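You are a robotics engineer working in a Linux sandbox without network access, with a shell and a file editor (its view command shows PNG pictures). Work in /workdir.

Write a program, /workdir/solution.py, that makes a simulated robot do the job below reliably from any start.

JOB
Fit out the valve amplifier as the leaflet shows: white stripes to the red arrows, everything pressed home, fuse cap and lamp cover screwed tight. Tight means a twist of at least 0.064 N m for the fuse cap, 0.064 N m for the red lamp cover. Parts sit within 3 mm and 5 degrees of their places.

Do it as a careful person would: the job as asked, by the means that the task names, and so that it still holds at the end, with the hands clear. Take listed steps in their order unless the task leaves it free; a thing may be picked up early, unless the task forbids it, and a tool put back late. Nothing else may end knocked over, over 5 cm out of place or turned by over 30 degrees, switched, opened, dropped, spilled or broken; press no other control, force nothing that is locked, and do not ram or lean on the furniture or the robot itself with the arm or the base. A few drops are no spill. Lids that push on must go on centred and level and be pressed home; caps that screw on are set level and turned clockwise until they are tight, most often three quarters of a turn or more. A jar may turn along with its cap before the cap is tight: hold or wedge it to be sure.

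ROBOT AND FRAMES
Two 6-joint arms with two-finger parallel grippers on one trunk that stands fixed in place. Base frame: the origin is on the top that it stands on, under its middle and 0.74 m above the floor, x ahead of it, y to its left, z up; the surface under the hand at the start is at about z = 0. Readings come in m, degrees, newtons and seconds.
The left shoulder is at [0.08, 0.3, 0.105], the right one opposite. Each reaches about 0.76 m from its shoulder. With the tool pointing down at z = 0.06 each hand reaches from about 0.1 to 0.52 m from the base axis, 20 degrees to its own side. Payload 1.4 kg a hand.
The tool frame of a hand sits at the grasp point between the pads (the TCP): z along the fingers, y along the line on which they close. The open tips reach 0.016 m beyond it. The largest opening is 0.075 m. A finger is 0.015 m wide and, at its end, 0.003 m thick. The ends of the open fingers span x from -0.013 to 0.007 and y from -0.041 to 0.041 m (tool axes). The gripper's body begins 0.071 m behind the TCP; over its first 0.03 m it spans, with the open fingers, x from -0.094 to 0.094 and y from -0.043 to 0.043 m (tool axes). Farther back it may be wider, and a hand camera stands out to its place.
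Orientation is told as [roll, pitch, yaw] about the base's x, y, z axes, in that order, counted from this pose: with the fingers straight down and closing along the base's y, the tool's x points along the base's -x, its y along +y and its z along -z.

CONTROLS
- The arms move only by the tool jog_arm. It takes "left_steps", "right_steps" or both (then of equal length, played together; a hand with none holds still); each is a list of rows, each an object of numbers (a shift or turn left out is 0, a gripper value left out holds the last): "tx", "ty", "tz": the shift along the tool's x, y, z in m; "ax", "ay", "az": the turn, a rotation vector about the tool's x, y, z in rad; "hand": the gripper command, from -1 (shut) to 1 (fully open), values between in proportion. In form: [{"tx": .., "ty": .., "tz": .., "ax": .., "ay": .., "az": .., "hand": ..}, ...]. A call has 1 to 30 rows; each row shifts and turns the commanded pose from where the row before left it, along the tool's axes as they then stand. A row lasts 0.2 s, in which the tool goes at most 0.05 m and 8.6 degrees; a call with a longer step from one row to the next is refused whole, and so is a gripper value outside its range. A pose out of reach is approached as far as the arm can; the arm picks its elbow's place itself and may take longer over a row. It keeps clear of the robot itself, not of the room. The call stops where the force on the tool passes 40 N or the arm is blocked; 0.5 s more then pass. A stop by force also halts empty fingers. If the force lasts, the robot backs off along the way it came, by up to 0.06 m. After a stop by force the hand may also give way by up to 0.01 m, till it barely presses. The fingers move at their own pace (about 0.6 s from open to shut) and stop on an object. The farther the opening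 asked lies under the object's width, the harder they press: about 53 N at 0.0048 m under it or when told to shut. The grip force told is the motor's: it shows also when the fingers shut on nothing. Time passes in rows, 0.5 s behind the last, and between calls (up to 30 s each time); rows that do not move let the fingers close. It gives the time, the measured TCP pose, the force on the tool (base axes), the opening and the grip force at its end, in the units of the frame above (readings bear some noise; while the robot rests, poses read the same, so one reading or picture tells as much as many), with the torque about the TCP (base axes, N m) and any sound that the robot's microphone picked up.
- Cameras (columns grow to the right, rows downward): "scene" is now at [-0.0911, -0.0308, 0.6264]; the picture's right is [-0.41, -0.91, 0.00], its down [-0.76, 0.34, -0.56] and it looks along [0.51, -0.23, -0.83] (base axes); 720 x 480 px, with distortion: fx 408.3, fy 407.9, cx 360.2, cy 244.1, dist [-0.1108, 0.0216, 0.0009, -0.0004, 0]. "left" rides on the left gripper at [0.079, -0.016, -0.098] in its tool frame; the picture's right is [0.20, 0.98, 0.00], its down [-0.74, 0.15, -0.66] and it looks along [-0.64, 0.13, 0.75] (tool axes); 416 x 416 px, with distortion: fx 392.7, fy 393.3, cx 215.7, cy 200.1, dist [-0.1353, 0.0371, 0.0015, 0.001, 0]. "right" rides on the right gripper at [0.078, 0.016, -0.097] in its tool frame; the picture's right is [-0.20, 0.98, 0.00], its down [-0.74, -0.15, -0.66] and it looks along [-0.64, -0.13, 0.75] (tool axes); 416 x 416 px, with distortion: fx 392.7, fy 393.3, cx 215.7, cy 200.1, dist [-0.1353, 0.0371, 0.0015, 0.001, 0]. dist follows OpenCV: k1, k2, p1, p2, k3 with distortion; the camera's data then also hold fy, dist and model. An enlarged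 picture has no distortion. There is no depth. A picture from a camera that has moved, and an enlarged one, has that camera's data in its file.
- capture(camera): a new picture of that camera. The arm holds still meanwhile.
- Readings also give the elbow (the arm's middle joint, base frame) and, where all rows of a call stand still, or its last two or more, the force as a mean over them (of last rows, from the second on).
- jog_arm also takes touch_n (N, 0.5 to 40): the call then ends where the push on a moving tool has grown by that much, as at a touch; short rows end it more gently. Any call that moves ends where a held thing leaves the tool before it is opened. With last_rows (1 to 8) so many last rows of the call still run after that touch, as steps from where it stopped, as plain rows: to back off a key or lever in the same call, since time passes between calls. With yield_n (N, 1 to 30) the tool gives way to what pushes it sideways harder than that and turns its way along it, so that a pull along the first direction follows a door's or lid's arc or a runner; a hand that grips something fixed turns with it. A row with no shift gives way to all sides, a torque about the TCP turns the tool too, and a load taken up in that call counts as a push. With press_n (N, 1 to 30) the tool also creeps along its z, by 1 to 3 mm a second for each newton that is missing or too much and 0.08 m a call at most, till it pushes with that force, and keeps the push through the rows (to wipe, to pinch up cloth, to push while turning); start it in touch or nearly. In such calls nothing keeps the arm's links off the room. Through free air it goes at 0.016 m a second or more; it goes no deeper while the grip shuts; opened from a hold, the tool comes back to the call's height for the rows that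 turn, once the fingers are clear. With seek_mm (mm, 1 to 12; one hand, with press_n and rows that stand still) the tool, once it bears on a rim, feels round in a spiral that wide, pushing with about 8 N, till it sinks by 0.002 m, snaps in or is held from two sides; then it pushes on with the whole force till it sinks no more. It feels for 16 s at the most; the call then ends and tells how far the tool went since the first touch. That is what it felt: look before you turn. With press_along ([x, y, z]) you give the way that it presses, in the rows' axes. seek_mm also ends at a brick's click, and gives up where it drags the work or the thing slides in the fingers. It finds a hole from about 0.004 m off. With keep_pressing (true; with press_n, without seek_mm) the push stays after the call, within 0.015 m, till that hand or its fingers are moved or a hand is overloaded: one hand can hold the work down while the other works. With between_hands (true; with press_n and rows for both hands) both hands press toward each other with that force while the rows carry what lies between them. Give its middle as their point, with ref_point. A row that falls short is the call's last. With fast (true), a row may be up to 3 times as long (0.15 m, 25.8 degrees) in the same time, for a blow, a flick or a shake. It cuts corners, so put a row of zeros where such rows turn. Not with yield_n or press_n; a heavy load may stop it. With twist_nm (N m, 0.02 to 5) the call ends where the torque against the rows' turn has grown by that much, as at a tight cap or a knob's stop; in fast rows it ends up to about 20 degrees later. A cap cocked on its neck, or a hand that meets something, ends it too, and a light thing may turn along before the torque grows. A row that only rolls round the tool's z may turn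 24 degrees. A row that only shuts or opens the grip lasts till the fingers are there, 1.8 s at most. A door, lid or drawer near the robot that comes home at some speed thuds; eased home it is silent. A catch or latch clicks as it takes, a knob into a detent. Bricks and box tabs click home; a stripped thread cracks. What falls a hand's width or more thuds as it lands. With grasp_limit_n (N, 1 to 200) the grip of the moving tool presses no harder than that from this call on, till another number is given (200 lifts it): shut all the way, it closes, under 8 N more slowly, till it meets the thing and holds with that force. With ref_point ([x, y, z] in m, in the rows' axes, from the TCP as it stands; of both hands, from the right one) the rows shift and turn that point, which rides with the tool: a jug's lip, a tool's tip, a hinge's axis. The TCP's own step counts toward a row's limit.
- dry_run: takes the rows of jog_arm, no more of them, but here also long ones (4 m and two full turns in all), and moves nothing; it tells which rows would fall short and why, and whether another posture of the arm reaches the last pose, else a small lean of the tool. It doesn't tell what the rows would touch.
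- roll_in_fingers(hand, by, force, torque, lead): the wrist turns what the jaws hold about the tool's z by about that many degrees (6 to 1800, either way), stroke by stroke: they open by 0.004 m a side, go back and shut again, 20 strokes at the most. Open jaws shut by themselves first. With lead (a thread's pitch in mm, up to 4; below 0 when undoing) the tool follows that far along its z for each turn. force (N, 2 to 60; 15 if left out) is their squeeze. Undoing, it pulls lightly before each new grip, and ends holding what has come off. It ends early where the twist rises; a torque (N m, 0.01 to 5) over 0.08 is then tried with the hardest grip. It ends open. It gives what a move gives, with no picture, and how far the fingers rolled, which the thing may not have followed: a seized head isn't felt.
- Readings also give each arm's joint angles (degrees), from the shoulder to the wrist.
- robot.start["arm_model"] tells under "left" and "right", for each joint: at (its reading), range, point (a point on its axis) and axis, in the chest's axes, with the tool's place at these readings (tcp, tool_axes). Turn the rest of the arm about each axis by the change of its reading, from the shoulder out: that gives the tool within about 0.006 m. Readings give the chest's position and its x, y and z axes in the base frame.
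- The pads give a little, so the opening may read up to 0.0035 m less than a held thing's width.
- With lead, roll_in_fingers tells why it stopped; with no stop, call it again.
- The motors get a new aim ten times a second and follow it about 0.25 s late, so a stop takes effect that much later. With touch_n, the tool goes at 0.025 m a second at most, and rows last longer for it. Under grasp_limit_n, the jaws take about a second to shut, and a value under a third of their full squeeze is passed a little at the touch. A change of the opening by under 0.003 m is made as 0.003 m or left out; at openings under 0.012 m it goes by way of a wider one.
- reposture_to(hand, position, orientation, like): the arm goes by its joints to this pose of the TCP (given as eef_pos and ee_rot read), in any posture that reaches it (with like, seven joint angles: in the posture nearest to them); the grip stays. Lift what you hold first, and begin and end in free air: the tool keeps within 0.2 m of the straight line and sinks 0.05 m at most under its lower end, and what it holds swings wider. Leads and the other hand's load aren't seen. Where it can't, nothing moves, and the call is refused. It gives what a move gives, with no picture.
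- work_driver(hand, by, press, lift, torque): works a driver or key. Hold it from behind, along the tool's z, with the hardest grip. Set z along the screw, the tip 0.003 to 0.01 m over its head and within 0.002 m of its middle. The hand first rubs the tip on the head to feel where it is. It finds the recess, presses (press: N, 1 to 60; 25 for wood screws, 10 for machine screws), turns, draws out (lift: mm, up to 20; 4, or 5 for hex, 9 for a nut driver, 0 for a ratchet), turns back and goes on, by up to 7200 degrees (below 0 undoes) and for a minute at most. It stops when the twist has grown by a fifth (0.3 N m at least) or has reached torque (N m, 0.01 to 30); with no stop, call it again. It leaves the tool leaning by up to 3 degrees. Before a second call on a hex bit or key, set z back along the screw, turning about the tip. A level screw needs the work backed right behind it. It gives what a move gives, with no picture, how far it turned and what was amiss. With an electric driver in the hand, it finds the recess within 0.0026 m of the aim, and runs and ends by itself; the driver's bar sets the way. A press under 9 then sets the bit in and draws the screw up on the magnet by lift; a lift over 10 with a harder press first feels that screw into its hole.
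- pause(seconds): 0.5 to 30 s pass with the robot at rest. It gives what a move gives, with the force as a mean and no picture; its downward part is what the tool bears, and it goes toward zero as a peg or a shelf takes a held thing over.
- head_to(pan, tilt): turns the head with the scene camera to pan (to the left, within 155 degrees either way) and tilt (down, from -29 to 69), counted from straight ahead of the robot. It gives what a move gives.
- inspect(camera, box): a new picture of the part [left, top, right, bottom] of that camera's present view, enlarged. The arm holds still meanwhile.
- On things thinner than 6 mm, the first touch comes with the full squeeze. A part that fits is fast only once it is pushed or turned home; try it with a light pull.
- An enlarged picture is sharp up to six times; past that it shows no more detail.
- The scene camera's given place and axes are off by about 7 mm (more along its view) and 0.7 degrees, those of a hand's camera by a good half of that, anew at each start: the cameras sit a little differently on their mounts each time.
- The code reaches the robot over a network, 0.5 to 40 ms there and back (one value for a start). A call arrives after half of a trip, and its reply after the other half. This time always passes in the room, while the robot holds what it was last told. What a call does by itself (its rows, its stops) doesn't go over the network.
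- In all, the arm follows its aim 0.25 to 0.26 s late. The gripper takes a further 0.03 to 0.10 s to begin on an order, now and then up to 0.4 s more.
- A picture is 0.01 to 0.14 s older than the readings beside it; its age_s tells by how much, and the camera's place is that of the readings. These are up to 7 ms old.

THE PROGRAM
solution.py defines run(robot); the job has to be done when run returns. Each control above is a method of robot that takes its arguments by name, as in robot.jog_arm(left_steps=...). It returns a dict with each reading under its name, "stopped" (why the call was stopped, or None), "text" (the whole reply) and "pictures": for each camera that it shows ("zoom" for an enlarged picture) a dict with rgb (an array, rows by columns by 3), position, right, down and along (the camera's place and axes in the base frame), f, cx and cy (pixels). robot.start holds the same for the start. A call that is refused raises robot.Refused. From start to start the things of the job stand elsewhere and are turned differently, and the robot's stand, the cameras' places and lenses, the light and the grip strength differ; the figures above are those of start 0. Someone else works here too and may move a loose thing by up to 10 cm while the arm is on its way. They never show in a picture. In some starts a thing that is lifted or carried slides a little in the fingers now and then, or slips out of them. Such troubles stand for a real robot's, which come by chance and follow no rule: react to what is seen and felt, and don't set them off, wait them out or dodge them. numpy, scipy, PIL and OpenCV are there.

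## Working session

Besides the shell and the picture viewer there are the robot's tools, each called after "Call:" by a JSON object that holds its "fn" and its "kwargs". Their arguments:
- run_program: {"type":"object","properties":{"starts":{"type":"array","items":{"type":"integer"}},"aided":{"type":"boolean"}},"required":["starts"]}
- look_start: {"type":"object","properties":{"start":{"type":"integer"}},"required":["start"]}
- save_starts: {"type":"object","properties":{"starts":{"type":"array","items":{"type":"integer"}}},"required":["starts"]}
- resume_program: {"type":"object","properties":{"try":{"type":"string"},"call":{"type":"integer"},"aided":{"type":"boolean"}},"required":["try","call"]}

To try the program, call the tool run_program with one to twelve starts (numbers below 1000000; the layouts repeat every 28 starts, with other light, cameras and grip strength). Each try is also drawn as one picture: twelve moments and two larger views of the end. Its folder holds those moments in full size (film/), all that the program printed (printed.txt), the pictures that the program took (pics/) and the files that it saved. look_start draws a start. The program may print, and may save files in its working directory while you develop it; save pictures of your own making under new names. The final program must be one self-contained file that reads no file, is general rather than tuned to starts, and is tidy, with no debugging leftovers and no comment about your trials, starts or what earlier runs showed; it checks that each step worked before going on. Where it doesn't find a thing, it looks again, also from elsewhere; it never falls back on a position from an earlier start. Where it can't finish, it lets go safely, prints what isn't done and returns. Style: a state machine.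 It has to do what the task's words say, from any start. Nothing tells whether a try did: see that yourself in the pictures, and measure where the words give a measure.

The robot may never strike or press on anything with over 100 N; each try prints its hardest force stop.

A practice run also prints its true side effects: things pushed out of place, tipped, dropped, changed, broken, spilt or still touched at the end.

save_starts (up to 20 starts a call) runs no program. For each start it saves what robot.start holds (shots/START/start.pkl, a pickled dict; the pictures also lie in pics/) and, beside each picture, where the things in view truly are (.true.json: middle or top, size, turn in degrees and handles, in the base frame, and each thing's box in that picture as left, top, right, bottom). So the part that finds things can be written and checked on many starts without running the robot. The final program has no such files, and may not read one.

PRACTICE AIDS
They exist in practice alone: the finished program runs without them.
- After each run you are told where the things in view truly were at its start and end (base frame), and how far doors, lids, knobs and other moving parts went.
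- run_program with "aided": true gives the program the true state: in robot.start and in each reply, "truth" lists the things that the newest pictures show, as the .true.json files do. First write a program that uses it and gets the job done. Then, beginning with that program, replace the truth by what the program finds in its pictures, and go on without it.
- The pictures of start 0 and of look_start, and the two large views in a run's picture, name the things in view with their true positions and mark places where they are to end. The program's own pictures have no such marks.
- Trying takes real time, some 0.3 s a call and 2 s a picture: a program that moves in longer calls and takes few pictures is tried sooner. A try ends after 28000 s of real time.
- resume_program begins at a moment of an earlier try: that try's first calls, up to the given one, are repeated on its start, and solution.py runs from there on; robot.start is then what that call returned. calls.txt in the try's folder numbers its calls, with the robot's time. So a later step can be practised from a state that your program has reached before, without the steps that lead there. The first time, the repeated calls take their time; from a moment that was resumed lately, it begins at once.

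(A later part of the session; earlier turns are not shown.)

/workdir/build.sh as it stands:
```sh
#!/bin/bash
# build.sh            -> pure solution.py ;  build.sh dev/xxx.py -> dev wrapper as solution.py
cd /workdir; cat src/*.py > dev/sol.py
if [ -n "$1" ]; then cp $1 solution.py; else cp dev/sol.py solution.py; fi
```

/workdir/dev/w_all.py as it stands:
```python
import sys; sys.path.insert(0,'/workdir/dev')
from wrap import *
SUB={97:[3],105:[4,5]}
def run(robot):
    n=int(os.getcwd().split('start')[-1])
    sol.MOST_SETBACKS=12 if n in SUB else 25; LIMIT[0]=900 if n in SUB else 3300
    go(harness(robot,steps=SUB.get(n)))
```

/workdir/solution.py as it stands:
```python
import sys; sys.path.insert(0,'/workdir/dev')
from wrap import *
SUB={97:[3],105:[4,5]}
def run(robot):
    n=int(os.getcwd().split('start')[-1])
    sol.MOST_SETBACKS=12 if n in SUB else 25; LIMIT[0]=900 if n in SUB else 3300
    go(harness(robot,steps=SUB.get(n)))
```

Call:
{"fn": "run_program", "kwargs": {"starts": [97,105], "aided": true}}

```text
start 97: the program ran to its end; ended at 430 s after 328 calls; force stops 0; side effects: none; picture: runs/046_start97/film.png
truly, at the start (base frame, m): white fuse middle [0.268, -0.438, 0.024], turned -90.0 degrees; pilot bulb middle [0.585, -0.447, 0.013], turned -66.0 degrees; tall valve middle [0.13, -0.076, 0.015], turned -163.0 degrees; tall valve middle [0.488, -0.119, 0.015], turned -44.0 degrees; rectifier valve middle [0.565, 0.141, 0.017], turned -172.0 degrees; blue capacitor middle [0.282, 0.193, 0.017], turned -94.0 degrees; blue capacitor middle [0.366, 0.031, 0.016], turned 89.0 degrees; short valve middle [0.179, 0.184, 0.014], turned 169.0 degrees; short valve middle [0.122, 0.05, 0.014], turned -53.0 degrees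; short valve middle [0.329, 0.079, 0.046], turned -90.0 degrees; valve shield middle [0.176, -0.184, 0.018], turned 56.0 degrees; valve shield middle [0.457, -0.475, 0.026], turned -5.0 degrees; valve shield middle [0.482, -0.21, 0.018], turned -171.0 degrees; fuse cap middle [0.177, -0.463, 0.009], turned 45.0 degrees; red lamp cover middle [0.269, -0.587, 0.009], turned 112.0 degrees; cream knob middle [0.391, -0.585, 0.009], turned 173.0 degrees
truly, at the end (base frame, m): white fuse middle [0.268, -0.438, 0.024], turned -90.0 degrees; pilot bulb middle [0.585, -0.447, 0.013], turned -66.0 degrees; tall valve middle [0.13, -0.076, 0.015], turned -163.0 degrees; tall valve middle [0.488, -0.119, 0.015], turned -44.0 degrees; rectifier valve middle [0.565, 0.141, 0.017], turned -172.0 degrees; blue capacitor middle [0.339, -0.24, 0.086], turned -91.0 degrees; blue capacitor middle [0.339, -0.302, 0.086], turned -90.0 degrees; short valve middle [0.179, 0.184, 0.014], turned 169.0 degrees; short valve middle [0.122, 0.05, 0.014], turned -53.0 degrees; short valve middle [0.266, 0.141, 0.046], turned -30.0 degrees; valve shield middle [0.176, -0.184, 0.018], turned 56.0 degrees; valve shield middle [0.457, -0.475, 0.026], turned -5.0 degrees; valve shield middle [0.482, -0.21, 0.018], turned -171.0 degrees; fuse cap middle [0.177, -0.463, 0.009], turned 45.0 degrees; red lamp cover middle [0.269, -0.587, 0.009], turned 112.0 degrees; cream knob middle [0.391, -0.585, 0.009], turned 173.0 degrees

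start 105: the program ran to its end; ended at 773 s after 613 calls; force stops 0; side effects: none; picture: runs/046_start105/film.png
truly, at the start (base frame, m): pilot bulb middle [0.15, -0.422, 0.013], turned -31.0 degrees; tall valve middle [0.61, 0.127, 0.015], turned -128.0 degrees; tall valve middle [0.161, 0.035, 0.015], turned -110.0 degrees; rectifier valve middle [0.391, 0.141, 0.063], turned -90.0 degrees; blue capacitor middle [0.52, 0.073, 0.017], turned 46.0 degrees; blue capacitor middle [0.321, 0.224, 0.017], turned 57.0 degrees; short valve middle [0.123, 0.136, 0.014], turned -162.0 degrees; short valve middle [0.215, -0.051, 0.014], turned -10.0 degrees; short valve middle [0.141, -0.127, 0.014], turned -12.0 degrees; valve shield middle [0.511, -0.458, 0.018], turned -5.0 degrees; valve shield middle [0.155, -0.595, 0.018], turned -126.0 degrees; valve shield middle [0.478, -0.322, 0.018], turned -86.0 degrees; fuse cap middle [0.406, -0.476, 0.017], turned 62.0 degrees; red lamp cover middle [0.355, -0.532, 0.017], turned 27.0 degrees; cream knob middle [0.147, -0.47, 0.009], turned 122.0 degrees; cream knob middle [0.223, -0.59, 0.009], turned -154.0 degrees
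truly, at the end (base frame, m): pilot bulb middle [0.15, -0.422, 0.013], turned -31.0 degrees; tall valve middle [0.61, 0.127, 0.015], turned -128.0 degrees; tall valve middle [0.161, 0.035, 0.015], turned -110.0 degrees; rectifier valve middle [0.391, 0.142, 0.063], turned -90.0 degrees; blue capacitor middle [0.52, 0.073, 0.017], turned 46.0 degrees; blue capacitor middle [0.321, 0.224, 0.017], turned 57.0 degrees; short valve middle [0.339, -0.042, 0.083], turned -89.0 degrees; short valve middle [0.339, -0.166, 0.083], turned -90.0 degrees; short valve middle [0.339, -0.104, 0.083], turned -91.0 degrees; valve shield middle [0.339, -0.104, 0.09], turned -165.0 degrees; valve shield middle [0.339, -0.042, 0.09], turned -126.0 degrees; valve shield middle [0.339, -0.166, 0.09], turned -109.0 degrees; fuse cap middle [0.406, -0.474, 0.017], turned 61.0 degrees; red lamp cover middle [0.356, -0.532, 0.016], turned -53.0 degrees; cream knob middle [0.147, -0.47, 0.009], turned 122.0 degrees; cream knob middle [0.223, -0.59, 0.009], turned -154.0 degrees
```

```bash
cd /workdir; grep "TROUBLE\|===\|resync\|RESYNC\|shoved\|way miss\|make_room\|END" runs/046_start97/log.txt | cut -c1-170; echo; grep "TROUBLE\|===\|resync\|RESYNC\|shoved\|way miss\|make_room\|END\|heard\|push\|press" runs/046_start105/log.txt | cut -c1-150 | tail -70; grep -c reposture runs/046_start105/calls.txt
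```

```text
  55 choose cpu 5.2 === blue capacitor at [-57.3 369.4  17.7] stands 0 may_seat 1 cost 9.6 left
 112 choose cpu 2.9 === blue capacitor at [-59.1 426.8  17. ] stands 0 may_seat 1 cost 2.2 left
 153 choose cpu 3.7 === blue capacitor at [-73.5 256.4  49. ] stands 1 may_seat 1 cost 0.5 right
 198 choose cpu 3.7 === blue capacitor at [-74.1 258.3  49. ] stands 1 may_seat 1 cost 0.4 right
 244 make_room cpu 0.8 
 244 make_room cpu 2.1 
 310    shoved [-167.9   -6.1    0. ] to [-138.4  203.3   17.8] F [-1.5  0.7 -0.3]
 310 make_room cpu 1.4 
 310 choose cpu 0.6 === blue capacitor at [-138.4  203.3   17.8] stands 0 may_seat 1 cost 3.6 right
 336    resync off [ 2.2 -0.7  5. ] moved [-0.4  0.9 -0.6] 0.7s
 342 choose cpu 0.6 === blue capacitor at [-237.2 -347.5   17. ] stands 0 may_seat 1 cost 2.2 right
 377    resync off [-3.  -3.3 -0.8] moved [-1.3 -1.4 -3.2] 0.8s
 380    resync off [-1.1 -1.7 -6.7] moved [-0.8 -2.5 -4. ] 0.7s
 396 choose cpu 0.6 === blue capacitor at [-73.3 256.9  49. ] stands 1 may_seat 1 cost 0.6 right
 401    resync off [-2.1  2.6  3. ] moved [-1.5  1.2 -0.2] 0.7s
 430 END real 392 cpu 86 rss 329

  13    resync off [-0.  -0.6  4.1] moved [-0.1 -0.2  0.7] 0.7s
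  80 choose cpu 2.0 === short valve at [-218.5  315.2   13.6] stands 0 may_seat 1 cost 3.9 left
 107 choose cpu 2.0 === short valve at [-116.   450.7   14.1] stands 0 may_seat 1 cost 2.4 left
 142    push 4.0 foot [-75.5 259.2   7.6] F [-0.6 -1.5  3.1]
 146 choose cpu 1.9 === short valve at [-74.1 256.5  46. ] stands 1 may_seat 1 cost 0.6 left
 187    push 4.0 foot [-75.6 260.7   8.3] F [ 0.7 -0.4  1.8]
 191 choose cpu 2.2 === short valve at [-74.7 258.2  46. ] stands 1 may_seat 1 cost 0.3 left
 222    push 9.0 foot [ -1.6 136.4  44.2] F [-0.1  0.8  8.7]
 223    push 18.0 foot [ -2.3 136.7  42.9] F [ 0.1 -0.7 17. ]
 224    ! jog_arm heard: snap
 224    push 23.0 foot [ -3.3 137.5  41.4] F [-1.7  2.6 18.5]
 228 choose cpu 1.3 === short valve at [-199.9   50.6   13.9] stands 0 may_seat 1 cost 4.0 right
 232    resync off [ 4.2 -1.2  3.4] moved [ 0.5  0.5 -0.2] 0.7s
 253 choose cpu 1.4 === short valve at [-165.8   25.7   14.1] stands 0 may_seat 1 cost 2.5 right
 286    push 4.0 foot [-76.  259.    7.4] F [0.7 0.2 3.6]
 290 choose cpu 1.3 === short valve at [-74.2 259.4  46. ] stands 1 may_seat 1 cost 0.5 right
 313    push 9.0 foot [-1.5 74.  43.7] F [-1.2 -1.9  5.5]
 314    push 18.0 foot [-2.3 74.3 42.9] F [ 2.5  1.4 17.1]
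 316    ! jog_arm heard: snap
 316    push 23.0 foot [-2.7 73.7 41.2] F [-0.6 -0.3 21.5]
 319 choose cpu 0.7 === short valve at [-125.6  127.6   13.8] stands 0 may_seat 1 cost 4.7 right
 348 choose cpu 0.6 === short valve at [-165.8   25.7   14.1] stands 0 may_seat 1 cost 2.5 right
 381    push 4.0 foot [-76.2 259.    7.3] F [-0.7  0.3  2.9]
 384 choose cpu 0.8 === short valve at [-75.4 260.3  46. ] stands 1 may_seat 1 cost 0.5 right
 401    resync off [-4.5  2.   1.6] moved [ 0.5  0.6 -1.3] 0.7s
 414    push 8.0 foot [-2.4 11.8 45.6] F [-0.2 -0.6  2.8]
 415    push 9.0 foot [-2.2 12.  44.9] F [0.7 0.2 7.7]
 416    ! jog_arm heard: snap
 416    push 18.0 foot [-2.9 11.7 42.6] F [-2.1 -1.5 15.1]
 419 choose cpu 3.9 === valve shield at [-186.2 -416.6   17.7] stands 0 may_seat 1 cost 3.6 right
 442    resync off [-1.3  8.6 13.4] moved [-0.4  1.7 -0.5] 0.8s
 449 choose cpu 4.0 === valve shield at [-165.8   25.7   17.5] stands 0 may_seat 1 cost 2.0 right
 474 choose cpu 4.1 === valve shield at [-165.9  125.7   35. ] stands 1 may_seat 1 cost 0.5 right
 517    push 8.0 foot [ -3.2 135.8  55.9] F [0.4 0.3 6. ]
 519    push 8.0 foot [ -3.2 135.9  55.8] F [0.7 0.4 7.6]
 530    push 9 foot [ -3.4 136.  126.1] F [-0.9 -1.   7. ]
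 531    push 18 foot [ -5.2 134.8 124. ] F [-0.2  0.5 15.5]
 532    ! jog_arm heard: snap
 532    push 25 foot [ -4.2 136.8 122.6] F [ 0.4  0.1 22.6]
 535 press cpu 0.4 
 535 choose cpu 3.4 === valve shield at [ 169.5 -279.4   17.2] stands 0 may_seat 1 cost 3.8 right
 565 choose cpu 3.2 === valve shield at [-190.7 -399.3   17.5] stands 0 may_seat 1 cost 2.0 right
 588    resync off [-1.4 -5.1  0.8] moved [-0.1 -1.2 -0.6] 0.7s
 594 choose cpu 3.3 === valve shield at [-165.9  125.7   35. ] stands 1 may_seat 1 cost 0.5 right
 642    push 8.0 foot [-2.9 74.9 55.6] F [ 0.2 -0.5  7.1]
 643    push 8.0 foot [-2.9 74.9 55.6] F [-0.5 -0.4  7.8]
 654    push 9 foot [ -4.   73.2 126.4] F [ 0.  -0.1  7.4]
 656    push 18 foot [ -5.6  72.5 124.8] F [-1.6 -2.  13.4]
 657    ! jog_arm heard: snap
 657    push 25 foot [ -4.3  73.6 123.4] F [-0.4 -0.8 20.4]
 660 press cpu 0.4 
 660 choose cpu 2.6 === valve shield at [ 136.8 -144.4   18.3] stands 0 may_seat 1 cost 9.3 right
 696 choose cpu 0.8 === valve shield at [-165.8   25.7   17.5] stands 0 may_seat 1 cost 2.0 right
 717 choose cpu 0.8 === valve shield at [-165.9  125.7   35. ] stands 1 may_seat 1 cost 0.5 right
 730    resync off [-1.3 -0.3  4.1] moved [-0.1  0.2  0.1] 0.7s
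 753    push 8.0 foot [-3.1 11.9 55.5] F [-0.6 -0.1  5.3]
 754    push 8.0 foot [-3.1 11.9 55.3] F [-0.8  0.2  7.8]
 765    push 9 foot [ -3.2  11.9 126.2] F [1.2 0.3 8. ]
 767    push 18 foot [ -4.5  10.9 124.7] F [ 0.7  0.7 14.9]
 768    ! jog_arm heard: snap
 768    push 25 foot [ -4.2  11.7 122.3] F [ 1.9  2.  23.6]
 771 press cpu 0.4 
 773 END real 714 cpu 115 rss 327
76
```

```bash
cd /workdir; sed -i 's/^SUB=.*/SUB={}/' dev/w_all.py; ./build.sh dev/w_all.py; cp -r src bak/src_2310; for f in runs/0{39,40,41,42,43,44}_start*/log.txt; do s=${f#*start}; s=${s%/*}; echo -n "${f:5:3}:L$((s%28))(t$(tail -1 $f | awk '{print $1}'),T$(grep -c TROUBLE $f),N$(grep -c 'Not done' ${f%/*}/printed.txt)) "; done; echo; du -sh runs; df -h /workdir | tail -1
```

```text
039:L1(t393,T1,N0) 039:L10(t546,T3,N1) 039:L4(t481,T2,N0) 039:L5(t491,T3,N1) 039:L6(t442,T4,N0) 039:L7(t499,T3,N1) 039:L8(t156,T0,N0) 039:L9(t365,T0,N0) 040:L3(t2637,T10,N5) 040:L5(t1943,T0,N0) 040:L9(t2988,T22,N1) 040:L11(t2752,T4,N0) 040:L12(t1824,T1,N0) 040:L15(t1764,T5,N0) 040:L18(t1336,T4,N9) 040:L22(t2187,T2,N0) 041:L3(t351,T0,N1) 041:L9(t256,T0,N0) 042:L9(t1003,T5,N15) 042:L18(t1972,T3,N0) 042:L0(t1838,T6,N5) 042:L1(t2014,T6,N0) 042:L2(t2110,T5,N0) 042:L4(t280,T25,N18) 042:L6(t2148,T2,N0) 042:L7(t1663,T1,N0) 042:L8(t2052,T9,N0) 042:L10(t1712,T3,N0) 043:L4(t(0,,T0,N0) 044:L16(t2131,T6,N0) 044:L17(t1841,T1,N0) 044:L19(t1620,T1,N0) 044:L20(t1595,T0,N0) 044:L21(t2810,T25,N9) 044:L23(t3063,T6,N0) 044:L24(t1992,T8,N0) 044:L25(t1801,T1,N0) 044:L26(t1642,T0,N0) 044:L27(t1952,T4,N0) 044:L13(t1703,T0,N15) 044:L14(t2141,T3,N0) 
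11G	runs
/dev/vda        252G   12G   70G  15% /
```

Call:
{"fn": "run_program", "kwargs": {"starts": [112,115,116,117,121,123,125,127,133,134,135,136]}}

```text
start 112: the program ran to its end; ended at 1997 s after 1566 calls; force stops 0; side effects: none; picture: runs/047_start112/film.png
truly, at the start (base frame, m): white fuse middle [0.283, -0.529, 0.024], turned -86.0 degrees; pilot bulb middle [0.181, -0.356, 0.013], turned -17.0 degrees; tall valve middle [0.213, -0.066, 0.015], turned 26.0 degrees; tall valve middle [0.15, 0.044, 0.015], turned -47.0 degrees; rectifier valve middle [0.391, 0.041, 0.063], turned -90.0 degrees; blue capacitor middle [0.541, 0.01, 0.017], turned -58.0 degrees; blue capacitor middle [0.465, -0.098, 0.016], turned -145.0 degrees; short valve middle [0.126, -0.209, 0.014], turned -171.0 degrees; short valve middle [0.487, -0.154, 0.014], turned -94.0 degrees; short valve middle [0.475, -0.213, 0.014], turned 36.0 degrees; valve shield middle [0.474, -0.571, 0.025], turned -74.0 degrees; valve shield middle [0.344, -0.703, 0.018], turned -149.0 degrees; valve shield middle [0.166, -0.663, 0.018], turned 175.0 degrees; fuse cap middle [0.609, -0.657, 0.009], turned 76.0 degrees; cream knob middle [0.433, -0.689, 0.009], turned 165.0 degrees; cream knob middle [0.19, -0.559, 0.009], turned -74.0 degrees
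truly, at the end (base frame, m): tall valve middle [0.403, -0.244, 0.095], turned -90.0 degrees; tall valve middle [0.403, -0.182, 0.095], turned -90.0 degrees; rectifier valve middle [0.403, -0.31, 0.1], turned -90.0 degrees; blue capacitor middle [0.339, -0.34, 0.086], turned -90.0 degrees; blue capacitor middle [0.339, -0.402, 0.086], turned -90.0 degrees; short valve middle [0.339, -0.266, 0.083], turned -89.0 degrees; short valve middle [0.339, -0.142, 0.083], turned -92.0 degrees; short valve middle [0.339, -0.204, 0.083], turned -90.0 degrees; valve shield middle [0.339, -0.266, 0.09], turned 150.0 degrees; valve shield middle [0.339, -0.204, 0.09], turned -14.0 degrees; valve shield middle [0.339, -0.142, 0.09], turned -133.0 degrees; fuse cap middle [0.277, -0.364, 0.084], turned 15.0 degrees; red lamp cover middle [0.277, -0.426, 0.076], turned 172.0 degrees; cream knob middle [0.277, -0.284, 0.068], turned 135.0 degrees; cream knob middle [0.277, -0.18, 0.068], turned 160.0 degrees; cream knob middle [0.277, -0.128, 0.068], turned 91.0 degrees
grasp: the fingers did not close on the blue capacitor
carry: the right arm has stopped: stopped in row 5 (right hand): the held thing left the tool; the commanded pose is now the measured one
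grasp: the hand is held up on its way
set_down: the right arm has stopped: stopped in row 1 (right hand): the held thing left the tool; the commanded pose is now the measured one

start 115: the program ran to its end; ended at 2081 s after 1643 calls; force stops 0; side effects: none; picture: runs/047_start115/film.png
truly, at the start (base frame, m): white fuse middle [0.26, -0.547, 0.024], turned -90.0 degrees; tall valve middle [0.106, 0.072, 0.015], turned -155.0 degrees; tall valve middle [0.482, -0.093, 0.018], turned -125.0 degrees; rectifier valve middle [0.099, -0.116, 0.017], turned -66.0 degrees; blue capacitor middle [0.467, -0.244, 0.016], turned 149.0 degrees; blue capacitor middle [0.293, 0.099, 0.017], turned -101.0 degrees; short valve middle [0.204, -0.108, 0.014], turned -11.0 degrees; short valve middle [0.191, -0.36, 0.014], turned -99.0 degrees; short valve middle [0.611, 0.027, 0.014], turned 152.0 degrees; valve shield middle [0.466, -0.567, 0.026], turned -160.0 degrees; valve shield middle [0.608, -0.597, 0.018], turned -132.0 degrees; valve shield middle [0.06, -0.503, 0.018], turned 128.0 degrees; fuse cap middle [0.211, -0.724, 0.009], turned 178.0 degrees; cream knob middle [0.525, -0.541, 0.009], turned -136.0 degrees; cream knob middle [0.442, -0.614, 0.017], turned 119.0 degrees; cream knob middle [0.4, -0.648, 0.017], turned -3.0 degrees
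truly, at the end (base frame, m): tall valve middle [0.403, -0.182, 0.095], turned -91.0 degrees; tall valve middle [0.403, -0.244, 0.095], turned -91.0 degrees; rectifier valve middle [0.403, -0.31, 0.1], turned -90.0 degrees; blue capacitor middle [0.339, -0.34, 0.086], turned -89.0 degrees; blue capacitor middle [0.339, -0.402, 0.086], turned -90.0 degrees; short valve middle [0.339, -0.142, 0.083], turned -89.0 degrees; short valve middle [0.339, -0.266, 0.083], turned -92.0 degrees; short valve middle [0.339, -0.204, 0.083], turned -90.0 degrees; valve shield middle [0.339, -0.204, 0.09], turned -174.0 degrees; valve shield middle [0.339, -0.266, 0.09], turned 119.0 degrees; valve shield middle [0.339, -0.142, 0.09], turned 163.0 degrees; fuse cap middle [0.277, -0.364, 0.084], turned 57.0 degrees; red lamp cover middle [0.277, -0.426, 0.076], turned -114.0 degrees; cream knob middle [0.277, -0.128, 0.068], turned -132.0 degrees; cream knob middle [0.277, -0.232, 0.068], turned -103.0 degrees; cream knob middle [0.277, -0.284, 0.068], turned -48.0 degrees
approach: no tall valve shows where it was expected
look_again: the fuse cap does not show in its seat

start 116: the program ran to its end; ended at 1771 s after 1442 calls; force stops 0; side effects: none; picture: runs/047_start116/film.png
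truly, at the start (base frame, m): white fuse middle [0.268, -0.338, 0.024], turned -90.0 degrees; tall valve middle [0.242, 0.317, 0.015], turned 75.0 degrees; tall valve middle [0.391, 0.179, 0.058], turned -90.0 degrees; rectifier valve middle [0.152, -0.003, 0.017], turned 77.0 degrees; blue capacitor middle [0.542, 0.299, 0.017], turned 40.0 degrees; blue capacitor middle [0.484, 0.081, 0.016], turned -121.0 degrees; short valve middle [0.157, 0.156, 0.014], turned -141.0 degrees; short valve middle [0.477, 0.036, 0.014], turned -117.0 degrees; short valve middle [0.568, 0.19, 0.014], turned 21.0 degrees; valve shield middle [0.217, -0.225, 0.018], turned -174.0 degrees; valve shield middle [0.443, -0.517, 0.018], turned -42.0 degrees; valve shield middle [0.551, -0.402, 0.018], turned 106.0 degrees; red lamp cover middle [0.341, -0.298, 0.013], turned 91.0 degrees; cream knob middle [0.369, -0.507, 0.009], turned 46.0 degrees; cream knob middle [0.137, -0.215, 0.009], turned 85.0 degrees; cream knob middle [0.485, -0.282, 0.009], turned 18.0 degrees
truly, at the end (base frame, m): tall valve middle [0.403, -0.044, 0.095], turned -89.0 degrees; tall valve middle [0.403, 0.018, 0.095], turned -90.0 degrees; rectifier valve middle [0.403, -0.11, 0.1], turned -89.0 degrees; blue capacitor middle [0.339, -0.202, 0.086], turned -89.0 degrees; blue capacitor middle [0.339, -0.14, 0.086], turned -90.0 degrees; short valve middle [0.339, -0.004, 0.083], turned -90.0 degrees; short valve middle [0.339, 0.058, 0.083], turned -91.0 degrees; short valve middle [0.339, -0.066, 0.083], turned -91.0 degrees; valve shield middle [0.339, -0.066, 0.09], turned -30.0 degrees; valve shield middle [0.339, -0.004, 0.09], turned -149.0 degrees; valve shield middle [0.339, 0.058, 0.09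], turned 13.0 degrees; fuse cap middle [0.277, -0.164, 0.084], turned -39.0 degrees; red lamp cover middle [0.277, -0.226, 0.076], turned -99.0 degrees; cream knob middle [0.277, 0.02, 0.068], turned 121.0 degrees; cream knob middle [0.277, -0.084, 0.068], turned -141.0 degrees; cream knob middle [0.277, -0.032, 0.068], turned -108.0 degrees
approach: no free route

start 117: the program ran to its end; ended at 1814 s after 1481 calls; force stops 0; side effects: none; picture: runs/047_start117/film.png
truly, at the start (base frame, m): white fuse middle [0.208, -0.383, 0.024], turned -93.0 degrees; pilot bulb middle [0.286, -0.493, 0.021], turned -128.0 degrees; tall valve middle [0.425, 0.078, 0.017], turned 157.0 degrees; tall valve middle [0.164, 0.035, 0.015], turned -37.0 degrees; rectifier valve middle [0.122, -0.035, 0.017], turned -109.0 degrees; blue capacitor middle [0.025, 0.109, 0.017], turned 66.0 degrees; blue capacitor middle [0.521, 0.143, 0.017], turned 162.0 degrees; short valve middle [0.43, -0.094, 0.014], turned 165.0 degrees; short valve middle [0.133, 0.219, 0.014], turned 1.0 degrees; short valve middle [0.145, -0.178, 0.014], turned 89.0 degrees; valve shield middle [0.05, -0.154, 0.018], turned -47.0 degrees; valve shield middle [0.528, -0.408, 0.018], turned -93.0 degrees; valve shield middle [0.433, -0.235, 0.018], turned 59.0 degrees; red lamp cover middle [0.284, -0.392, 0.017], turned 103.0 degrees; cream knob middle [0.26, -0.599, 0.009], turned -32.0 degrees; cream knob middle [0.336, -0.45, 0.017], turned 179.0 degrees
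truly, at the end (base frame, m): tall valve middle [0.353, -0.094, 0.095], turned -92.0 degrees; tall valve middle [0.353, -0.032, 0.095], turned -90.0 degrees; rectifier valve middle [0.353, -0.16, 0.1], turned -91.0 degrees; blue capacitor middle [0.289, -0.252, 0.086], turned -89.0 degrees; blue capacitor middle [0.289, -0.19, 0.086], turned -89.0 degrees; short valve middle [0.289, 0.008, 0.083], turned -90.0 degrees; short valve middle [0.289, -0.116, 0.083], turned -90.0 degrees; short valve middle [0.289, -0.054, 0.083], turned -90.0 degrees; valve shield middle [0.289, -0.054, 0.09], turned -152.0 degrees; valve shield middle [0.289, -0.116, 0.09], turned -66.0 degrees; valve shield middle [0.289, 0.008, 0.09], turned 20.0 degrees; fuse cap middle [0.227, -0.214, 0.084], turned -7.0 degrees; red lamp cover middle [0.227, -0.276, 0.076], turned 94.0 degrees; cream knob middle [0.227, -0.134, 0.068], turned -105.0 degrees; cream knob middle [0.227, -0.03, 0.068], turned -150.0 degrees; cream knob middle [0.227, -0.082, 0.068], turned 52.0 degrees
approach: no free route

start 121: the program ran to its end; ended at 1953 s after 1593 calls; force stops 0; side effects: none; picture: runs/047_start121/film.png
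truly, at the start (base frame, m): pilot bulb middle [0.204, -0.451, 0.013], turned -40.0 degrees; tall valve middle [0.157, 0.105, 0.015], turned -64.0 degrees; tall valve middle [0.215, -0.051, 0.015], turned -37.0 degrees; rectifier valve middle [0.391, 0.141, 0.063], turned -90.0 degrees; blue capacitor middle [0.502, 0.074, 0.017], turned 174.0 degrees; blue capacitor middle [0.47, 0.202, 0.017], turned -90.0 degrees; short valve middle [0.216, -0.116, 0.014], turned -12.0 degrees; short valve middle [0.088, -0.063, 0.014], turned 120.0 degrees; short valve middle [0.553, 0.141, 0.014], turned 88.0 degrees; valve shield middle [0.375, -0.453, 0.026], turned -65.0 degrees; valve shield middle [0.255, -0.612, 0.018], turned 108.0 degrees; valve shield middle [0.613, -0.49, 0.018], turned 109.0 degrees; fuse cap middle [0.191, -0.267, 0.009], turned 89.0 degrees; red lamp cover middle [0.22, -0.193, 0.009], turned 111.0 degrees; cream knob middle [0.145, -0.216, 0.009], turned -39.0 degrees; cream knob middle [0.471, -0.592, 0.009], turned -14.0 degrees
truly, at the end (base frame, m): tall valve middle [0.403, -0.082, 0.095], turned -91.0 degrees; tall valve middle [0.403, -0.144, 0.095], turned -90.0 degrees; rectifier valve middle [0.403, -0.21, 0.1], turned -90.0 degrees; blue capacitor middle [0.339, -0.302, 0.086], turned -90.0 degrees; blue capacitor middle [0.339, -0.24, 0.086], turned -89.0 degrees; short valve middle [0.339, -0.104, 0.083], turned -90.0 degrees; short valve middle [0.339, -0.042, 0.083], turned -90.0 degrees; short valve middle [0.339, -0.166, 0.083], turned -90.0 degrees; valve shield middle [0.339, -0.166, 0.09], turned 169.0 degrees; valve shield middle [0.339, -0.104, 0.09], turned -122.0 degrees; valve shield middle [0.339, -0.042, 0.09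], turned -17.0 degrees; fuse cap middle [0.277, -0.264, 0.084], turned 165.0 degrees; red lamp cover middle [0.277, -0.326, 0.076], turned 82.0 degrees; cream knob middle [0.277, -0.08, 0.068], turned 67.0 degrees; cream knob middle [0.277, -0.028, 0.068], turned 122.0 degrees; cream knob middle [0.277, -0.132, 0.068], turned -159.0 degrees
grasp: the hand is held up on its way
grasp: what the fingers hold does not look like the blue capacitor
approach: no valve shield shows where it was expected

start 123: the program ran to its end; ended at 2210 s after 1763 calls; force stops 0; side effects: none; picture: runs/047_start123/film.png
truly, at the start (base frame, m): white fuse middle [0.268, -0.438, 0.024], turned -90.0 degrees; tall valve middle [0.207, 0.048, 0.015], turned -10.0 degrees; tall valve middle [0.113, 0.064, 0.015], turned -149.0 degrees; rectifier valve middle [0.611, 0.119, 0.017], turned 131.0 degrees; blue capacitor middle [0.505, 0.053, 0.017], turned 137.0 degrees; blue capacitor middle [0.265, 0.204, 0.017], turned -116.0 degrees; short valve middle [0.155, -0.137, 0.014], turned 16.0 degrees; short valve middle [0.267, 0.141, 0.046], turned -90.0 degrees; short valve middle [0.176, -0.063, 0.014], turned -102.0 degrees; valve shield middle [0.217, -0.294, 0.018], turned -166.0 degrees; valve shield middle [0.568, -0.481, 0.018], turned -129.0 degrees; valve shield middle [0.42, -0.624, 0.018], turned -115.0 degrees; fuse cap middle [0.35, -0.589, 0.009], turned -100.0 degrees; red lamp cover middle [0.249, -0.497, 0.017], turned -82.0 degrees; cream knob middle [0.184, -0.41, 0.009], turned -122.0 degrees; cream knob middle [0.551, -0.436, 0.009], turned 180.0 degrees
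truly, at the end (base frame, m): tall valve middle [0.403, -0.082, 0.095], turned -91.0 degrees; tall valve middle [0.403, -0.144, 0.095], turned -90.0 degrees; rectifier valve middle [0.403, -0.21, 0.1], turned -90.0 degrees; blue capacitor middle [0.339, -0.302, 0.086], turned -90.0 degrees; blue capacitor middle [0.339, -0.24, 0.086], turned -89.0 degrees; short valve middle [0.339, -0.104, 0.083], turned -90.0 degrees; short valve middle [0.339, -0.042, 0.083], turned -91.0 degrees; short valve middle [0.339, -0.166, 0.083], turned -89.0 degrees; valve shield middle [0.339, -0.042, 0.09], turned -172.0 degrees; valve shield middle [0.339, -0.104, 0.09], turned 175.0 degrees; valve shield middle [0.339, -0.166, 0.09], turned -120.0 degrees; fuse cap middle [0.277, -0.264, 0.084], turned -52.0 degrees; red lamp cover middle [0.277, -0.326, 0.076], turned 56.0 degrees; cream knob middle [0.277, -0.028, 0.068], turned 119.0 degrees; cream knob middle [0.277, -0.132, 0.068], turned 149.0 degrees; cream knob middle [0.277, -0.08, 0.068], turned -142.0 degrees
approach: no cream knob shows where it was expected
grasp: a pose is out of the left arm's reach
approach: the cream knob does not show from above the hold
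approach: no cream knob shows where it was expected
approach: the cream knob does not show from above the hold
approach: the cream knob does not show from above the hold
carry: the right arm has stopped: stopped in row 11 (right hand): the held thing left the tool; the commanded pose is now the measured one

start 125: the program ran to its end; ended at 2099 s after 1677 calls; force stops 0; side effects: none; picture: runs/047_start125/film.png
truly, at the start (base frame, m): white fuse middle [0.268, -0.438, 0.024], turned -90.0 degrees; pilot bulb middle [0.585, -0.447, 0.013], turned -66.0 degrees; tall valve middle [0.13, -0.076, 0.015], turned -163.0 degrees; tall valve middle [0.488, -0.119, 0.015], turned -44.0 degrees; rectifier valve middle [0.565, 0.141, 0.017], turned -172.0 degrees; blue capacitor middle [0.282, 0.193, 0.017], turned -94.0 degrees; blue capacitor middle [0.366, 0.031, 0.016], turned 89.0 degrees; short valve middle [0.179, 0.184, 0.014], turned 169.0 degrees; short valve middle [0.122, 0.05, 0.014], turned -53.0 degrees; short valve middle [0.329, 0.079, 0.046], turned -90.0 degrees; valve shield middle [0.176, -0.184, 0.018], turned 56.0 degrees; valve shield middle [0.457, -0.475, 0.026], turned -5.0 degrees; valve shield middle [0.482, -0.21, 0.018], turned -171.0 degrees; fuse cap middle [0.177, -0.463, 0.009], turned 45.0 degrees; red lamp cover middle [0.269, -0.587, 0.009], turned 112.0 degrees; cream knob middle [0.391, -0.585, 0.009], turned 173.0 degrees
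truly, at the end (base frame, m): tall valve middle [0.403, -0.144, 0.095], turned -90.0 degrees; tall valve middle [0.403, -0.082, 0.095], turned -91.0 degrees; rectifier valve middle [0.403, -0.21, 0.1], turned -90.0 degrees; blue capacitor middle [0.339, -0.24, 0.086], turned -90.0 degrees; blue capacitor middle [0.339, -0.302, 0.086], turned -90.0 degrees; short valve middle [0.339, -0.104, 0.083], turned -90.0 degrees; short valve middle [0.339, -0.166, 0.083], turned -90.0 degrees; short valve middle [0.339, -0.042, 0.083], turned -90.0 degrees; valve shield middle [0.339, -0.104, 0.09], turned 139.0 degrees; valve shield middle [0.339, -0.042, 0.09], turned -88.0 degrees; valve shield middle [0.339, -0.166, 0.09], turned 28.0 degrees; fuse cap middle [0.277, -0.264, 0.084], turned 150.0 degrees; red lamp cover middle [0.277, -0.326, 0.076], turned -23.0 degrees; cream knob middle [0.277, -0.08, 0.068], turned -31.0 degrees; cream knob middle [0.277, -0.028, 0.068], turned -137.0 degrees; cream knob middle [0.277, -0.184, 0.068], turned -84.0 degrees
set_down: the rectifier valve does not go in
set_down: the rectifier valve does not go in
grasp: the left arm has stopped: stopped in row 3 (left hand): the held thing left the tool; the commanded pose is now the measured one

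start 127: the program ran to its end; ended at 1719 s after 1425 calls; force stops 0; side effects: none; picture: runs/047_start127/film.png
truly, at the start (base frame, m): pilot bulb middle [0.345, -0.416, 0.021], turned -47.0 degrees; tall valve middle [0.179, 0.013, 0.015], turned 119.0 degrees; tall valve middle [0.184, -0.086, 0.015], turned 125.0 degrees; rectifier valve middle [0.389, 0.16, 0.063], turned -91.0 degrees; blue capacitor middle [0.595, 0.2, 0.017], turned 28.0 degrees; blue capacitor middle [0.451, 0.159, 0.049], turned -91.0 degrees; short valve middle [0.175, -0.246, 0.014], turned -138.0 degrees; short valve middle [0.086, 0.077, 0.014], turned 174.0 degrees; short valve middle [0.555, 0.083, 0.014], turned 122.0 degrees; valve shield middle [0.561, -0.506, 0.018], turned 82.0 degrees; valve shield middle [0.124, -0.591, 0.018], turned 130.0 degrees; valve shield middle [0.313, -0.534, 0.025], turned 30.0 degrees; fuse cap middle [0.241, -0.483, 0.017], turned -2.0 degrees; red lamp cover middle [0.102, -0.478, 0.009], turned -21.0 degrees; cream knob middle [0.255, -0.633, 0.009], turned -132.0 degrees; cream knob middle [0.421, -0.418, 0.017], turned 115.0 degrees
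truly, at the end (base frame, m): tall valve middle [0.403, -0.082, 0.095], turned -91.0 degrees; tall valve middle [0.403, -0.144, 0.095], turned -90.0 degrees; rectifier valve middle [0.403, -0.21, 0.1], turned -90.0 degrees; blue capacitor middle [0.339, -0.302, 0.086], turned -90.0 degrees; blue capacitor middle [0.339, -0.24, 0.086], turned -90.0 degrees; short valve middle [0.339, -0.166, 0.083], turned -89.0 degrees; short valve middle [0.339, -0.042, 0.083], turned -89.0 degrees; short valve middle [0.339, -0.104, 0.083], turned -90.0 degrees; valve shield middle [0.339, -0.042, 0.09], turned -60.0 degrees; valve shield middle [0.339, -0.166, 0.09], turned -160.0 degrees; valve shield middle [0.339, -0.104, 0.09], turned -105.0 degrees; fuse cap middle [0.277, -0.264, 0.084], turned 28.0 degrees; red lamp cover middle [0.277, -0.326, 0.076], turned 77.0 degrees; cream knob middle [0.277, -0.132, 0.068], turned -13.0 degrees; cream knob middle [0.277, -0.08, 0.068], turned -123.0 degrees; cream knob middle [0.277, -0.028, 0.068], turned -90.0 degrees
approach: the tall valve does not show from above the hold
approach: the tall valve does not show from above the hold
carry: the right arm has stopped: stopped in row 1 (right hand): the held thing left the tool; the commanded pose is now the measured one
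set_down: a pose is out of the right arm's reach

start 133: the program ran to its end; ended at 1924 s after 1582 calls; force stops 0; side effects: none; picture: runs/047_start133/film.png
truly, at the start (base frame, m): pilot bulb middle [0.15, -0.422, 0.013], turned -31.0 degrees; tall valve middle [0.61, 0.127, 0.015], turned -128.0 degrees; tall valve middle [0.161, 0.035, 0.015], turned -110.0 degrees; rectifier valve middle [0.391, 0.141, 0.063], turned -90.0 degrees; blue capacitor middle [0.52, 0.073, 0.017], turned 46.0 degrees; blue capacitor middle [0.321, 0.224, 0.017], turned 57.0 degrees; short valve middle [0.123, 0.136, 0.014], turned -162.0 degrees; short valve middle [0.215, -0.051, 0.014], turned -10.0 degrees; short valve middle [0.141, -0.127, 0.014], turned -12.0 degrees; valve shield middle [0.511, -0.458, 0.018], turned -5.0 degrees; valve shield middle [0.155, -0.595, 0.018], turned -126.0 degrees; fuse cap middle [0.406, -0.476, 0.017], turned 62.0 degrees; red lamp cover middle [0.355, -0.532, 0.017], turned 27.0 degrees; cream knob middle [0.147, -0.47, 0.009], turned 122.0 degrees; cream knob middle [0.223, -0.59, 0.009], turned -154.0 degrees; cream knob middle [0.457, -0.516, 0.017], turned 69.0 degrees
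truly, at the end (base frame, m): tall valve middle [0.403, -0.144, 0.095], turned -89.0 degrees; tall valve middle [0.403, -0.082, 0.095], turned -90.0 degrees; rectifier valve middle [0.403, -0.21, 0.1], turned -90.0 degrees; blue capacitor middle [0.339, -0.302, 0.086], turned -90.0 degrees; blue capacitor middle [0.339, -0.24, 0.086], turned -90.0 degrees; short valve middle [0.339, -0.104, 0.083], turned -91.0 degrees; short valve middle [0.339, -0.166, 0.083], turned -91.0 degrees; short valve middle [0.339, -0.042, 0.083], turned -89.0 degrees; valve shield middle [0.339, -0.166, 0.09], turned -17.0 degrees; valve shield middle [0.339, -0.104, 0.09], turned -88.0 degrees; valve shield middle [0.339, -0.042, 0.09], turned -147.0 degrees; fuse cap middle [0.277, -0.264, 0.084], turned -164.0 degrees; red lamp cover middle [0.277, -0.326, 0.076], turned -113.0 degrees; cream knob middle [0.277, -0.028, 0.068], turned -41.0 degrees; cream knob middle [0.277, -0.08, 0.068], turned -94.0 degrees; cream knob middle [0.277, -0.184, 0.068], turned -122.0 degrees
set_down: a pose is out of the right arm's reach

start 134: the program ran to its end; ended at 2157 s after 1741 calls; force stops 0; side effects: none; picture: runs/047_start134/film.png
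truly, at the start (base frame, m): white fuse middle [0.268, -0.538, 0.024], turned -90.0 degrees; pilot bulb middle [0.421, -0.547, 0.021], turned 130.0 degrees; tall valve middle [0.045, -0.116, 0.015], turned -132.0 degrees; tall valve middle [0.559, 0.086, 0.015], turned -116.0 degrees; rectifier valve middle [0.17, 0.087, 0.017], turned -167.0 degrees; blue capacitor middle [0.314, 0.144, 0.017], turned 70.0 degrees; blue capacitor middle [0.525, 0.001, 0.017], turned -98.0 degrees; short valve middle [0.202, -0.343, 0.014], turned 149.0 degrees; short valve middle [0.184, -0.085, 0.014], turned 32.0 degrees; short valve middle [0.183, -0.189, 0.014], turned 112.0 degrees; valve shield middle [0.4, -0.593, 0.026], turned -33.0 degrees; valve shield middle [0.414, -0.722, 0.018], turned -107.0 degrees; valve shield middle [0.541, -0.54, 0.018], turned -122.0 degrees; fuse cap middle [0.554, -0.608, 0.009], turned 165.0 degrees; red lamp cover middle [0.616, -0.568, 0.009], turned 102.0 degrees; cream knob middle [0.3, -0.662, 0.009], turned -13.0 degrees
truly, at the end (base frame, m): tall valve middle [0.403, -0.244, 0.095], turned -90.0 degrees; tall valve middle [0.403, -0.182, 0.095], turned -90.0 degrees; rectifier valve middle [0.403, -0.31, 0.1], turned -90.0 degrees; blue capacitor middle [0.339, -0.34, 0.086], turned -89.0 degrees; blue capacitor middle [0.339, -0.402, 0.086], turned -92.0 degrees; short valve middle [0.339, -0.142, 0.083], turned -92.0 degrees; valve shield middle [0.339, -0.142, 0.09], turned 167.0 degrees; valve shield middle [0.339, -0.266, 0.09], turned 0.0 degrees; valve shield middle [0.339, -0.204, 0.09], turned -20.0 degrees; fuse cap middle [0.277, -0.364, 0.084], turned 150.0 degrees; red lamp cover middle [0.277, -0.426, 0.076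], turned 155.0 degrees; cream knob middle [0.277, -0.128, 0.068], turned 100.0 degrees; cream knob middle [0.277, -0.18, 0.068], turned 45.0 degrees; cream knob middle [0.277, -0.284, 0.068], turned -39.0 degrees; cream knob middle [0.277, -0.232, 0.068], turned -102.0 degrees
approach: the cream knob does not show from above the hold
set_down: the tall valve does not go in
set_down: the tall valve does not go in
carry: there is no place for the tall valve as it was held
approach: no tall valve shows where it was expected
carry: the left arm has stopped: stopped in row 5 (left hand): the held thing left the tool; the commanded pose is now the measured one
grasp: the right arm has stopped: stopped in row 3 (right hand): the held thing left the tool; the commanded pose is now the measured one
approach: no cream knob shows where it was expected

start 135: the program ran to its end; ended at 1727 s after 1396 calls; force stops 0; side effects: none; picture: runs/047_start135/film.png
truly, at the start (base frame, m): white fuse middle [0.279, -0.325, 0.024], turned -92.0 degrees; pilot bulb middle [0.207, -0.29, 0.013], turned 97.0 degrees; tall valve middle [0.05, 0.156, 0.016], turned -56.0 degrees; tall valve middle [0.094, -0.058, 0.015], turned 151.0 degrees; rectifier valve middle [0.212, 0.171, 0.018], turned 48.0 degrees; blue capacitor middle [0.476, 0.074, 0.017], turned -18.0 degrees; blue capacitor middle [0.237, 0.308, 0.017], turned -91.0 degrees; short valve middle [0.579, 0.236, 0.014], turned 72.0 degrees; short valve middle [0.267, 0.241, 0.046], turned -90.0 degrees; short valve middle [0.187, -0.006, 0.014], turned 142.0 degrees; valve shield middle [0.433, -0.324, 0.025], turned -3.0 degrees; valve shield middle [0.322, -0.332, 0.026], turned -179.0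 degrees; valve shield middle [0.584, -0.49, 0.018], turned 118.0 degrees; fuse cap middle [0.381, -0.391, 0.017], turned 53.0 degrees; red lamp cover middle [0.648, -0.342, 0.009], turned -153.0 degrees; cream knob middle [0.17, -0.156, 0.009], turned -131.0 degrees
truly, at the end (base frame, m): tall valve middle [0.403, -0.044, 0.095], turned -90.0 degrees; tall valve middle [0.403, 0.018, 0.095], turned -90.0 degrees; rectifier valve middle [0.403, -0.11, 0.1], turned -90.0 degrees; blue capacitor middle [0.339, -0.202, 0.086], turned -89.0 degrees; blue capacitor middle [0.339, -0.14, 0.086], turned -90.0 degrees; short valve middle [0.339, -0.066, 0.083], turned -90.0 degrees; short valve middle [0.339, 0.058, 0.083], turned -90.0 degrees; short valve middle [0.339, -0.004, 0.083], turned -90.0 degrees; valve shield middle [0.339, -0.004, 0.09], turned -3.0 degrees; valve shield middle [0.339, -0.066, 0.09], turned -58.0 degrees; valve shield middle [0.339, 0.058, 0.09], turned 0.0 degrees; fuse cap middle [0.277, -0.164, 0.084], turned 143.0 degrees; red lamp cover middle [0.277, -0.226, 0.076], turned 47.0 degrees; cream knob middle [0.277, 0.072, 0.068], turned -71.0 degrees; cream knob middle [0.277, 0.02, 0.068], turned 104.0 degrees; cream knob middle [0.277, -0.032, 0.068], turned -128.0 degrees

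start 136: the program ran to its end; ended at 1650 s after 1348 calls; force stops 0; side effects: none; picture: runs/047_start136/film.png
truly, at the start (base frame, m): white fuse middle [0.249, -0.321, 0.024], turned -92.0 degrees; pilot bulb middle [0.346, -0.48, 0.013], turned -33.0 degrees; tall valve middle [0.126, 0.186, 0.015], turned 1.0 degrees; tall valve middle [0.14, -0.002, 0.015], turned -122.0 degrees; rectifier valve middle [0.394, 0.227, 0.063], turned -88.0 degrees; blue capacitor middle [0.561, 0.179, 0.017], turned -154.0 degrees; blue capacitor middle [0.332, 0.308, 0.017], turned 108.0 degrees; short valve middle [0.183, 0.262, 0.014], turned 158.0 degrees; short valve middle [0.27, 0.223, 0.046], turned -88.0 degrees; short valve middle [0.191, -0.132, 0.014], turned 125.0 degrees; valve shield middle [0.103, -0.156, 0.018], turned 6.0 degrees; valve shield middle [0.451, -0.38, 0.026], turned -140.0 degrees; valve shield middle [0.454, -0.512, 0.018], turned -14.0 degrees; red lamp cover middle [0.393, -0.531, 0.009], turned 129.0 degrees; cream knob middle [0.284, -0.362, 0.017], turned 168.0 degrees; cream knob middle [0.392, -0.331, 0.017], turned -7.0 degrees
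truly, at the end (base frame, m): pilot bulb middle [0.277, -0.226, 0.07], turned -34.0 degrees; tall valve middle [0.403, 0.018, 0.095], turned -90.0 degrees; tall valve middle [0.403, -0.044, 0.095], turned -90.0 degrees; rectifier valve middle [0.403, -0.11, 0.1], turned -91.0 degrees; blue capacitor middle [0.339, -0.14, 0.086], turned -90.0 degrees; blue capacitor middle [0.339, -0.202, 0.086], turned -89.0 degrees; short valve middle [0.339, -0.004, 0.083], turned -90.0 degrees; short valve middle [0.339, 0.058, 0.083], turned -89.0 degrees; short valve middle [0.339, -0.066, 0.083], turned -90.0 degrees; valve shield middle [0.339, 0.058, 0.09], turned 59.0 degrees; valve shield middle [0.339, -0.004, 0.09], turned 87.0 degrees; valve shield middle [0.339, -0.066, 0.09], turned 178.0 degrees; fuse cap middle [0.277, -0.164, 0.084], turned 168.0 degrees; red lamp cover middle [0.277, -0.226, 0.076], turned 83.0 degrees; cream knob middle [0.277, 0.02, 0.068], turned -56.0 degrees; cream knob middle [0.277, -0.032, 0.068], turned 83.0 degrees
approach: the valve shield does not show from above the hold
approach: no valve shield shows where it was expected
```

```bash
cd /workdir; cp -r src bak/src_2355_ok12; for s in 112 115 116 117 121 123 125 127 133 134 135 136; do f=runs/047_start$s/log.txt; echo "== $s snaps $(grep -o snap $f | wc -l) pops $(grep -c 'heard.*pop' $f) thud $(grep -c 'thud' $f) other $(grep 'heard' $f | grep -v 'snap' | sed 's/.*heard/heard/' | cut -c1-40| sort | uniq -c | tr '\n' ';') refused $(grep -c 'RESYNC REF' $f)"; grep "CONFIRM" $f | grep "white fuse\|bulb" | cut -c1-100; grep -B3 "screw cpu" $f | grep twist | awk '{printf "%s(z%s) ",$3,$7}'; echo; done; ls runs/047_start112/film
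```

```text
== 112 snaps 15 pops 0 thud 0 other  refused 0
1511    CONFIRM #174 white fuse q 0.69 d [-0.3  0.2 -0.5] tilt 0.9  
1539    CONFIRM #179 pilot bulb q 0.80 d [0.3 0.2 0.3] tilt 2.2  
0.23(z98.8) 0.56(z98.9) 0.37(z98.6) 0.20(z83.6) 
== 115 snaps 15 pops 0 thud 0 other  refused 0
1480    CONFIRM #164 white fuse q 0.70 d [-1.1  0.   0.1] tilt 0.8  
1520    CONFIRM #170 pilot bulb q 0.83 d [0.7 0.5 0.5] tilt 2.0  
0.34(z97.1) 0.24(z96.5) 0.20(z81.8) 0.09(z83.1) 
== 116 snaps 15 pops 0 thud 0 other  refused 0
1298    CONFIRM #158 white fuse q 0.61 d [ 1.3  0.5 -1.9] tilt 0.3  
1329    CONFIRM #163 pilot bulb q 0.81 d [ 0.5 -0.3  1.5] tilt 2.0  
0.18(z98.6) 0.30(z98.2) 0.23(z98.0) 0.37(z85.7) 0.20(z85.5) 0.01(z86.5) 
== 117 snaps 15 pops 0 thud 0 other  refused 0
1306    CONFIRM #149 white fuse q 0.71 d [-0.1 -0.1 -0.6] tilt 0.8  
1332    CONFIRM #154 pilot bulb q 0.82 d [-0.3  0.1 -0.1] tilt 2.0  
0.27(z96.9) 0.38(z97.8) 0.19(z97.2) 0.49(z84.1) 
== 121 snaps 15 pops 0 thud 0 other  refused 0
1484    CONFIRM #161 white fuse q 0.67 d [-0.3 -0.2 -0.7] tilt 0.9  
1512    CONFIRM #166 pilot bulb q 0.79 d [-0.7  0.9  1.9] tilt 2.4  
0.36(z97.6) 0.22(z97.2) 0.11(z83.9) 
== 123 snaps 15 pops 0 thud 1 other       1 heard: thud | stopped in row 11 (right h; refused 0
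1378    CONFIRM #158 white fuse q 0.69 d [ 0.1  0.6 -0.6] tilt 0.8  
1410    CONFIRM #163 pilot bulb q 0.82 d [0.  1.7 1.6] tilt 1.6  
0.41(z98.1) 0.23(z97.2) 0.27(z83.3) 0.29(z82.8) 
== 125 snaps 15 pops 0 thud 0 other  refused 0
1636    CONFIRM #183 white fuse q 0.64 d [-0.6  0.3 -0.6] tilt 0.8  
1684    CONFIRM #191 pilot bulb q 0.76 d [-0.4  0.5  0.2] tilt 2.3  
0.35(z96.8) 0.45(z96.6) 0.23(z84.8) 0.40(z84.0) 
== 127 snaps 15 pops 0 thud 0 other  refused 1
1279    CONFIRM #157 white fuse q 0.69 d [-0.4 -0.1 -0.4] tilt 1.0  
1308    CONFIRM #162 pilot bulb q 0.75 d [-0.1  0.4  0.4] tilt 1.6  
0.33(z98.3) 0.30(z98.4) 0.27(z98.0) 0.42(z83.2) 
== 133 snaps 15 pops 0 thud 0 other  refused 1
1420    CONFIRM #171 white fuse q 0.77 d [-0.6 -0.1 -0.3] tilt 0.8  
1447    CONFIRM #176 pilot bulb q 0.78 d [-0.1  0.7  0.5] tilt 1.8  
0.33(z97.1) 0.36(z96.8) 0.36(z96.5) 0.28(z83.6) 0.22(z83.9) 
== 134 snaps 15 pops 0 thud 0 other  refused 0
1609    CONFIRM #192 white fuse q 0.70 d [-0.3  0.3 -0.3] tilt 0.8  
1638    CONFIRM #197 pilot bulb q 0.80 d [-0.5 -0.2  0.1] tilt 2.0  
0.34(z97.6) 0.37(z97.3) 0.12(z84.5) 
== 135 snaps 15 pops 0 thud 0 other  refused 0
1281    CONFIRM #155 white fuse q 0.75 d [-0.3 -0.1 -0.5] tilt 0.7  
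1311    CONFIRM #160 pilot bulb q 0.78 d [ 0.   0.6 -0. ] tilt 2.2  
0.32(z98.5) 0.21(z99.2) 0.34(z98.9) 0.21(z85.8) 0.37(z85.0) 
== 136 snaps 15 pops 0 thud 0 other  refused 0
1224    CONFIRM #140 white fuse q 0.71 d [ 0.1 -0.6 -0.2] tilt 1.1  
1253    CONFIRM #146 pilot bulb q 0.75 d [-0.2 -0.2  0.2] tilt 2.0  
0.35(z96.9) 0.24(z97.9) 0.38(z97.5) 0.21(z83.6) 0.11(z84.3) 
00_0s.png
01_47s.png
02_117s.png
03_200s.png
04_308s.png
05_464s.png
06_674s.png
07_830s.png
08_1029s.png
09_1270s.png
10_1732s.png
11_1997s.png
```

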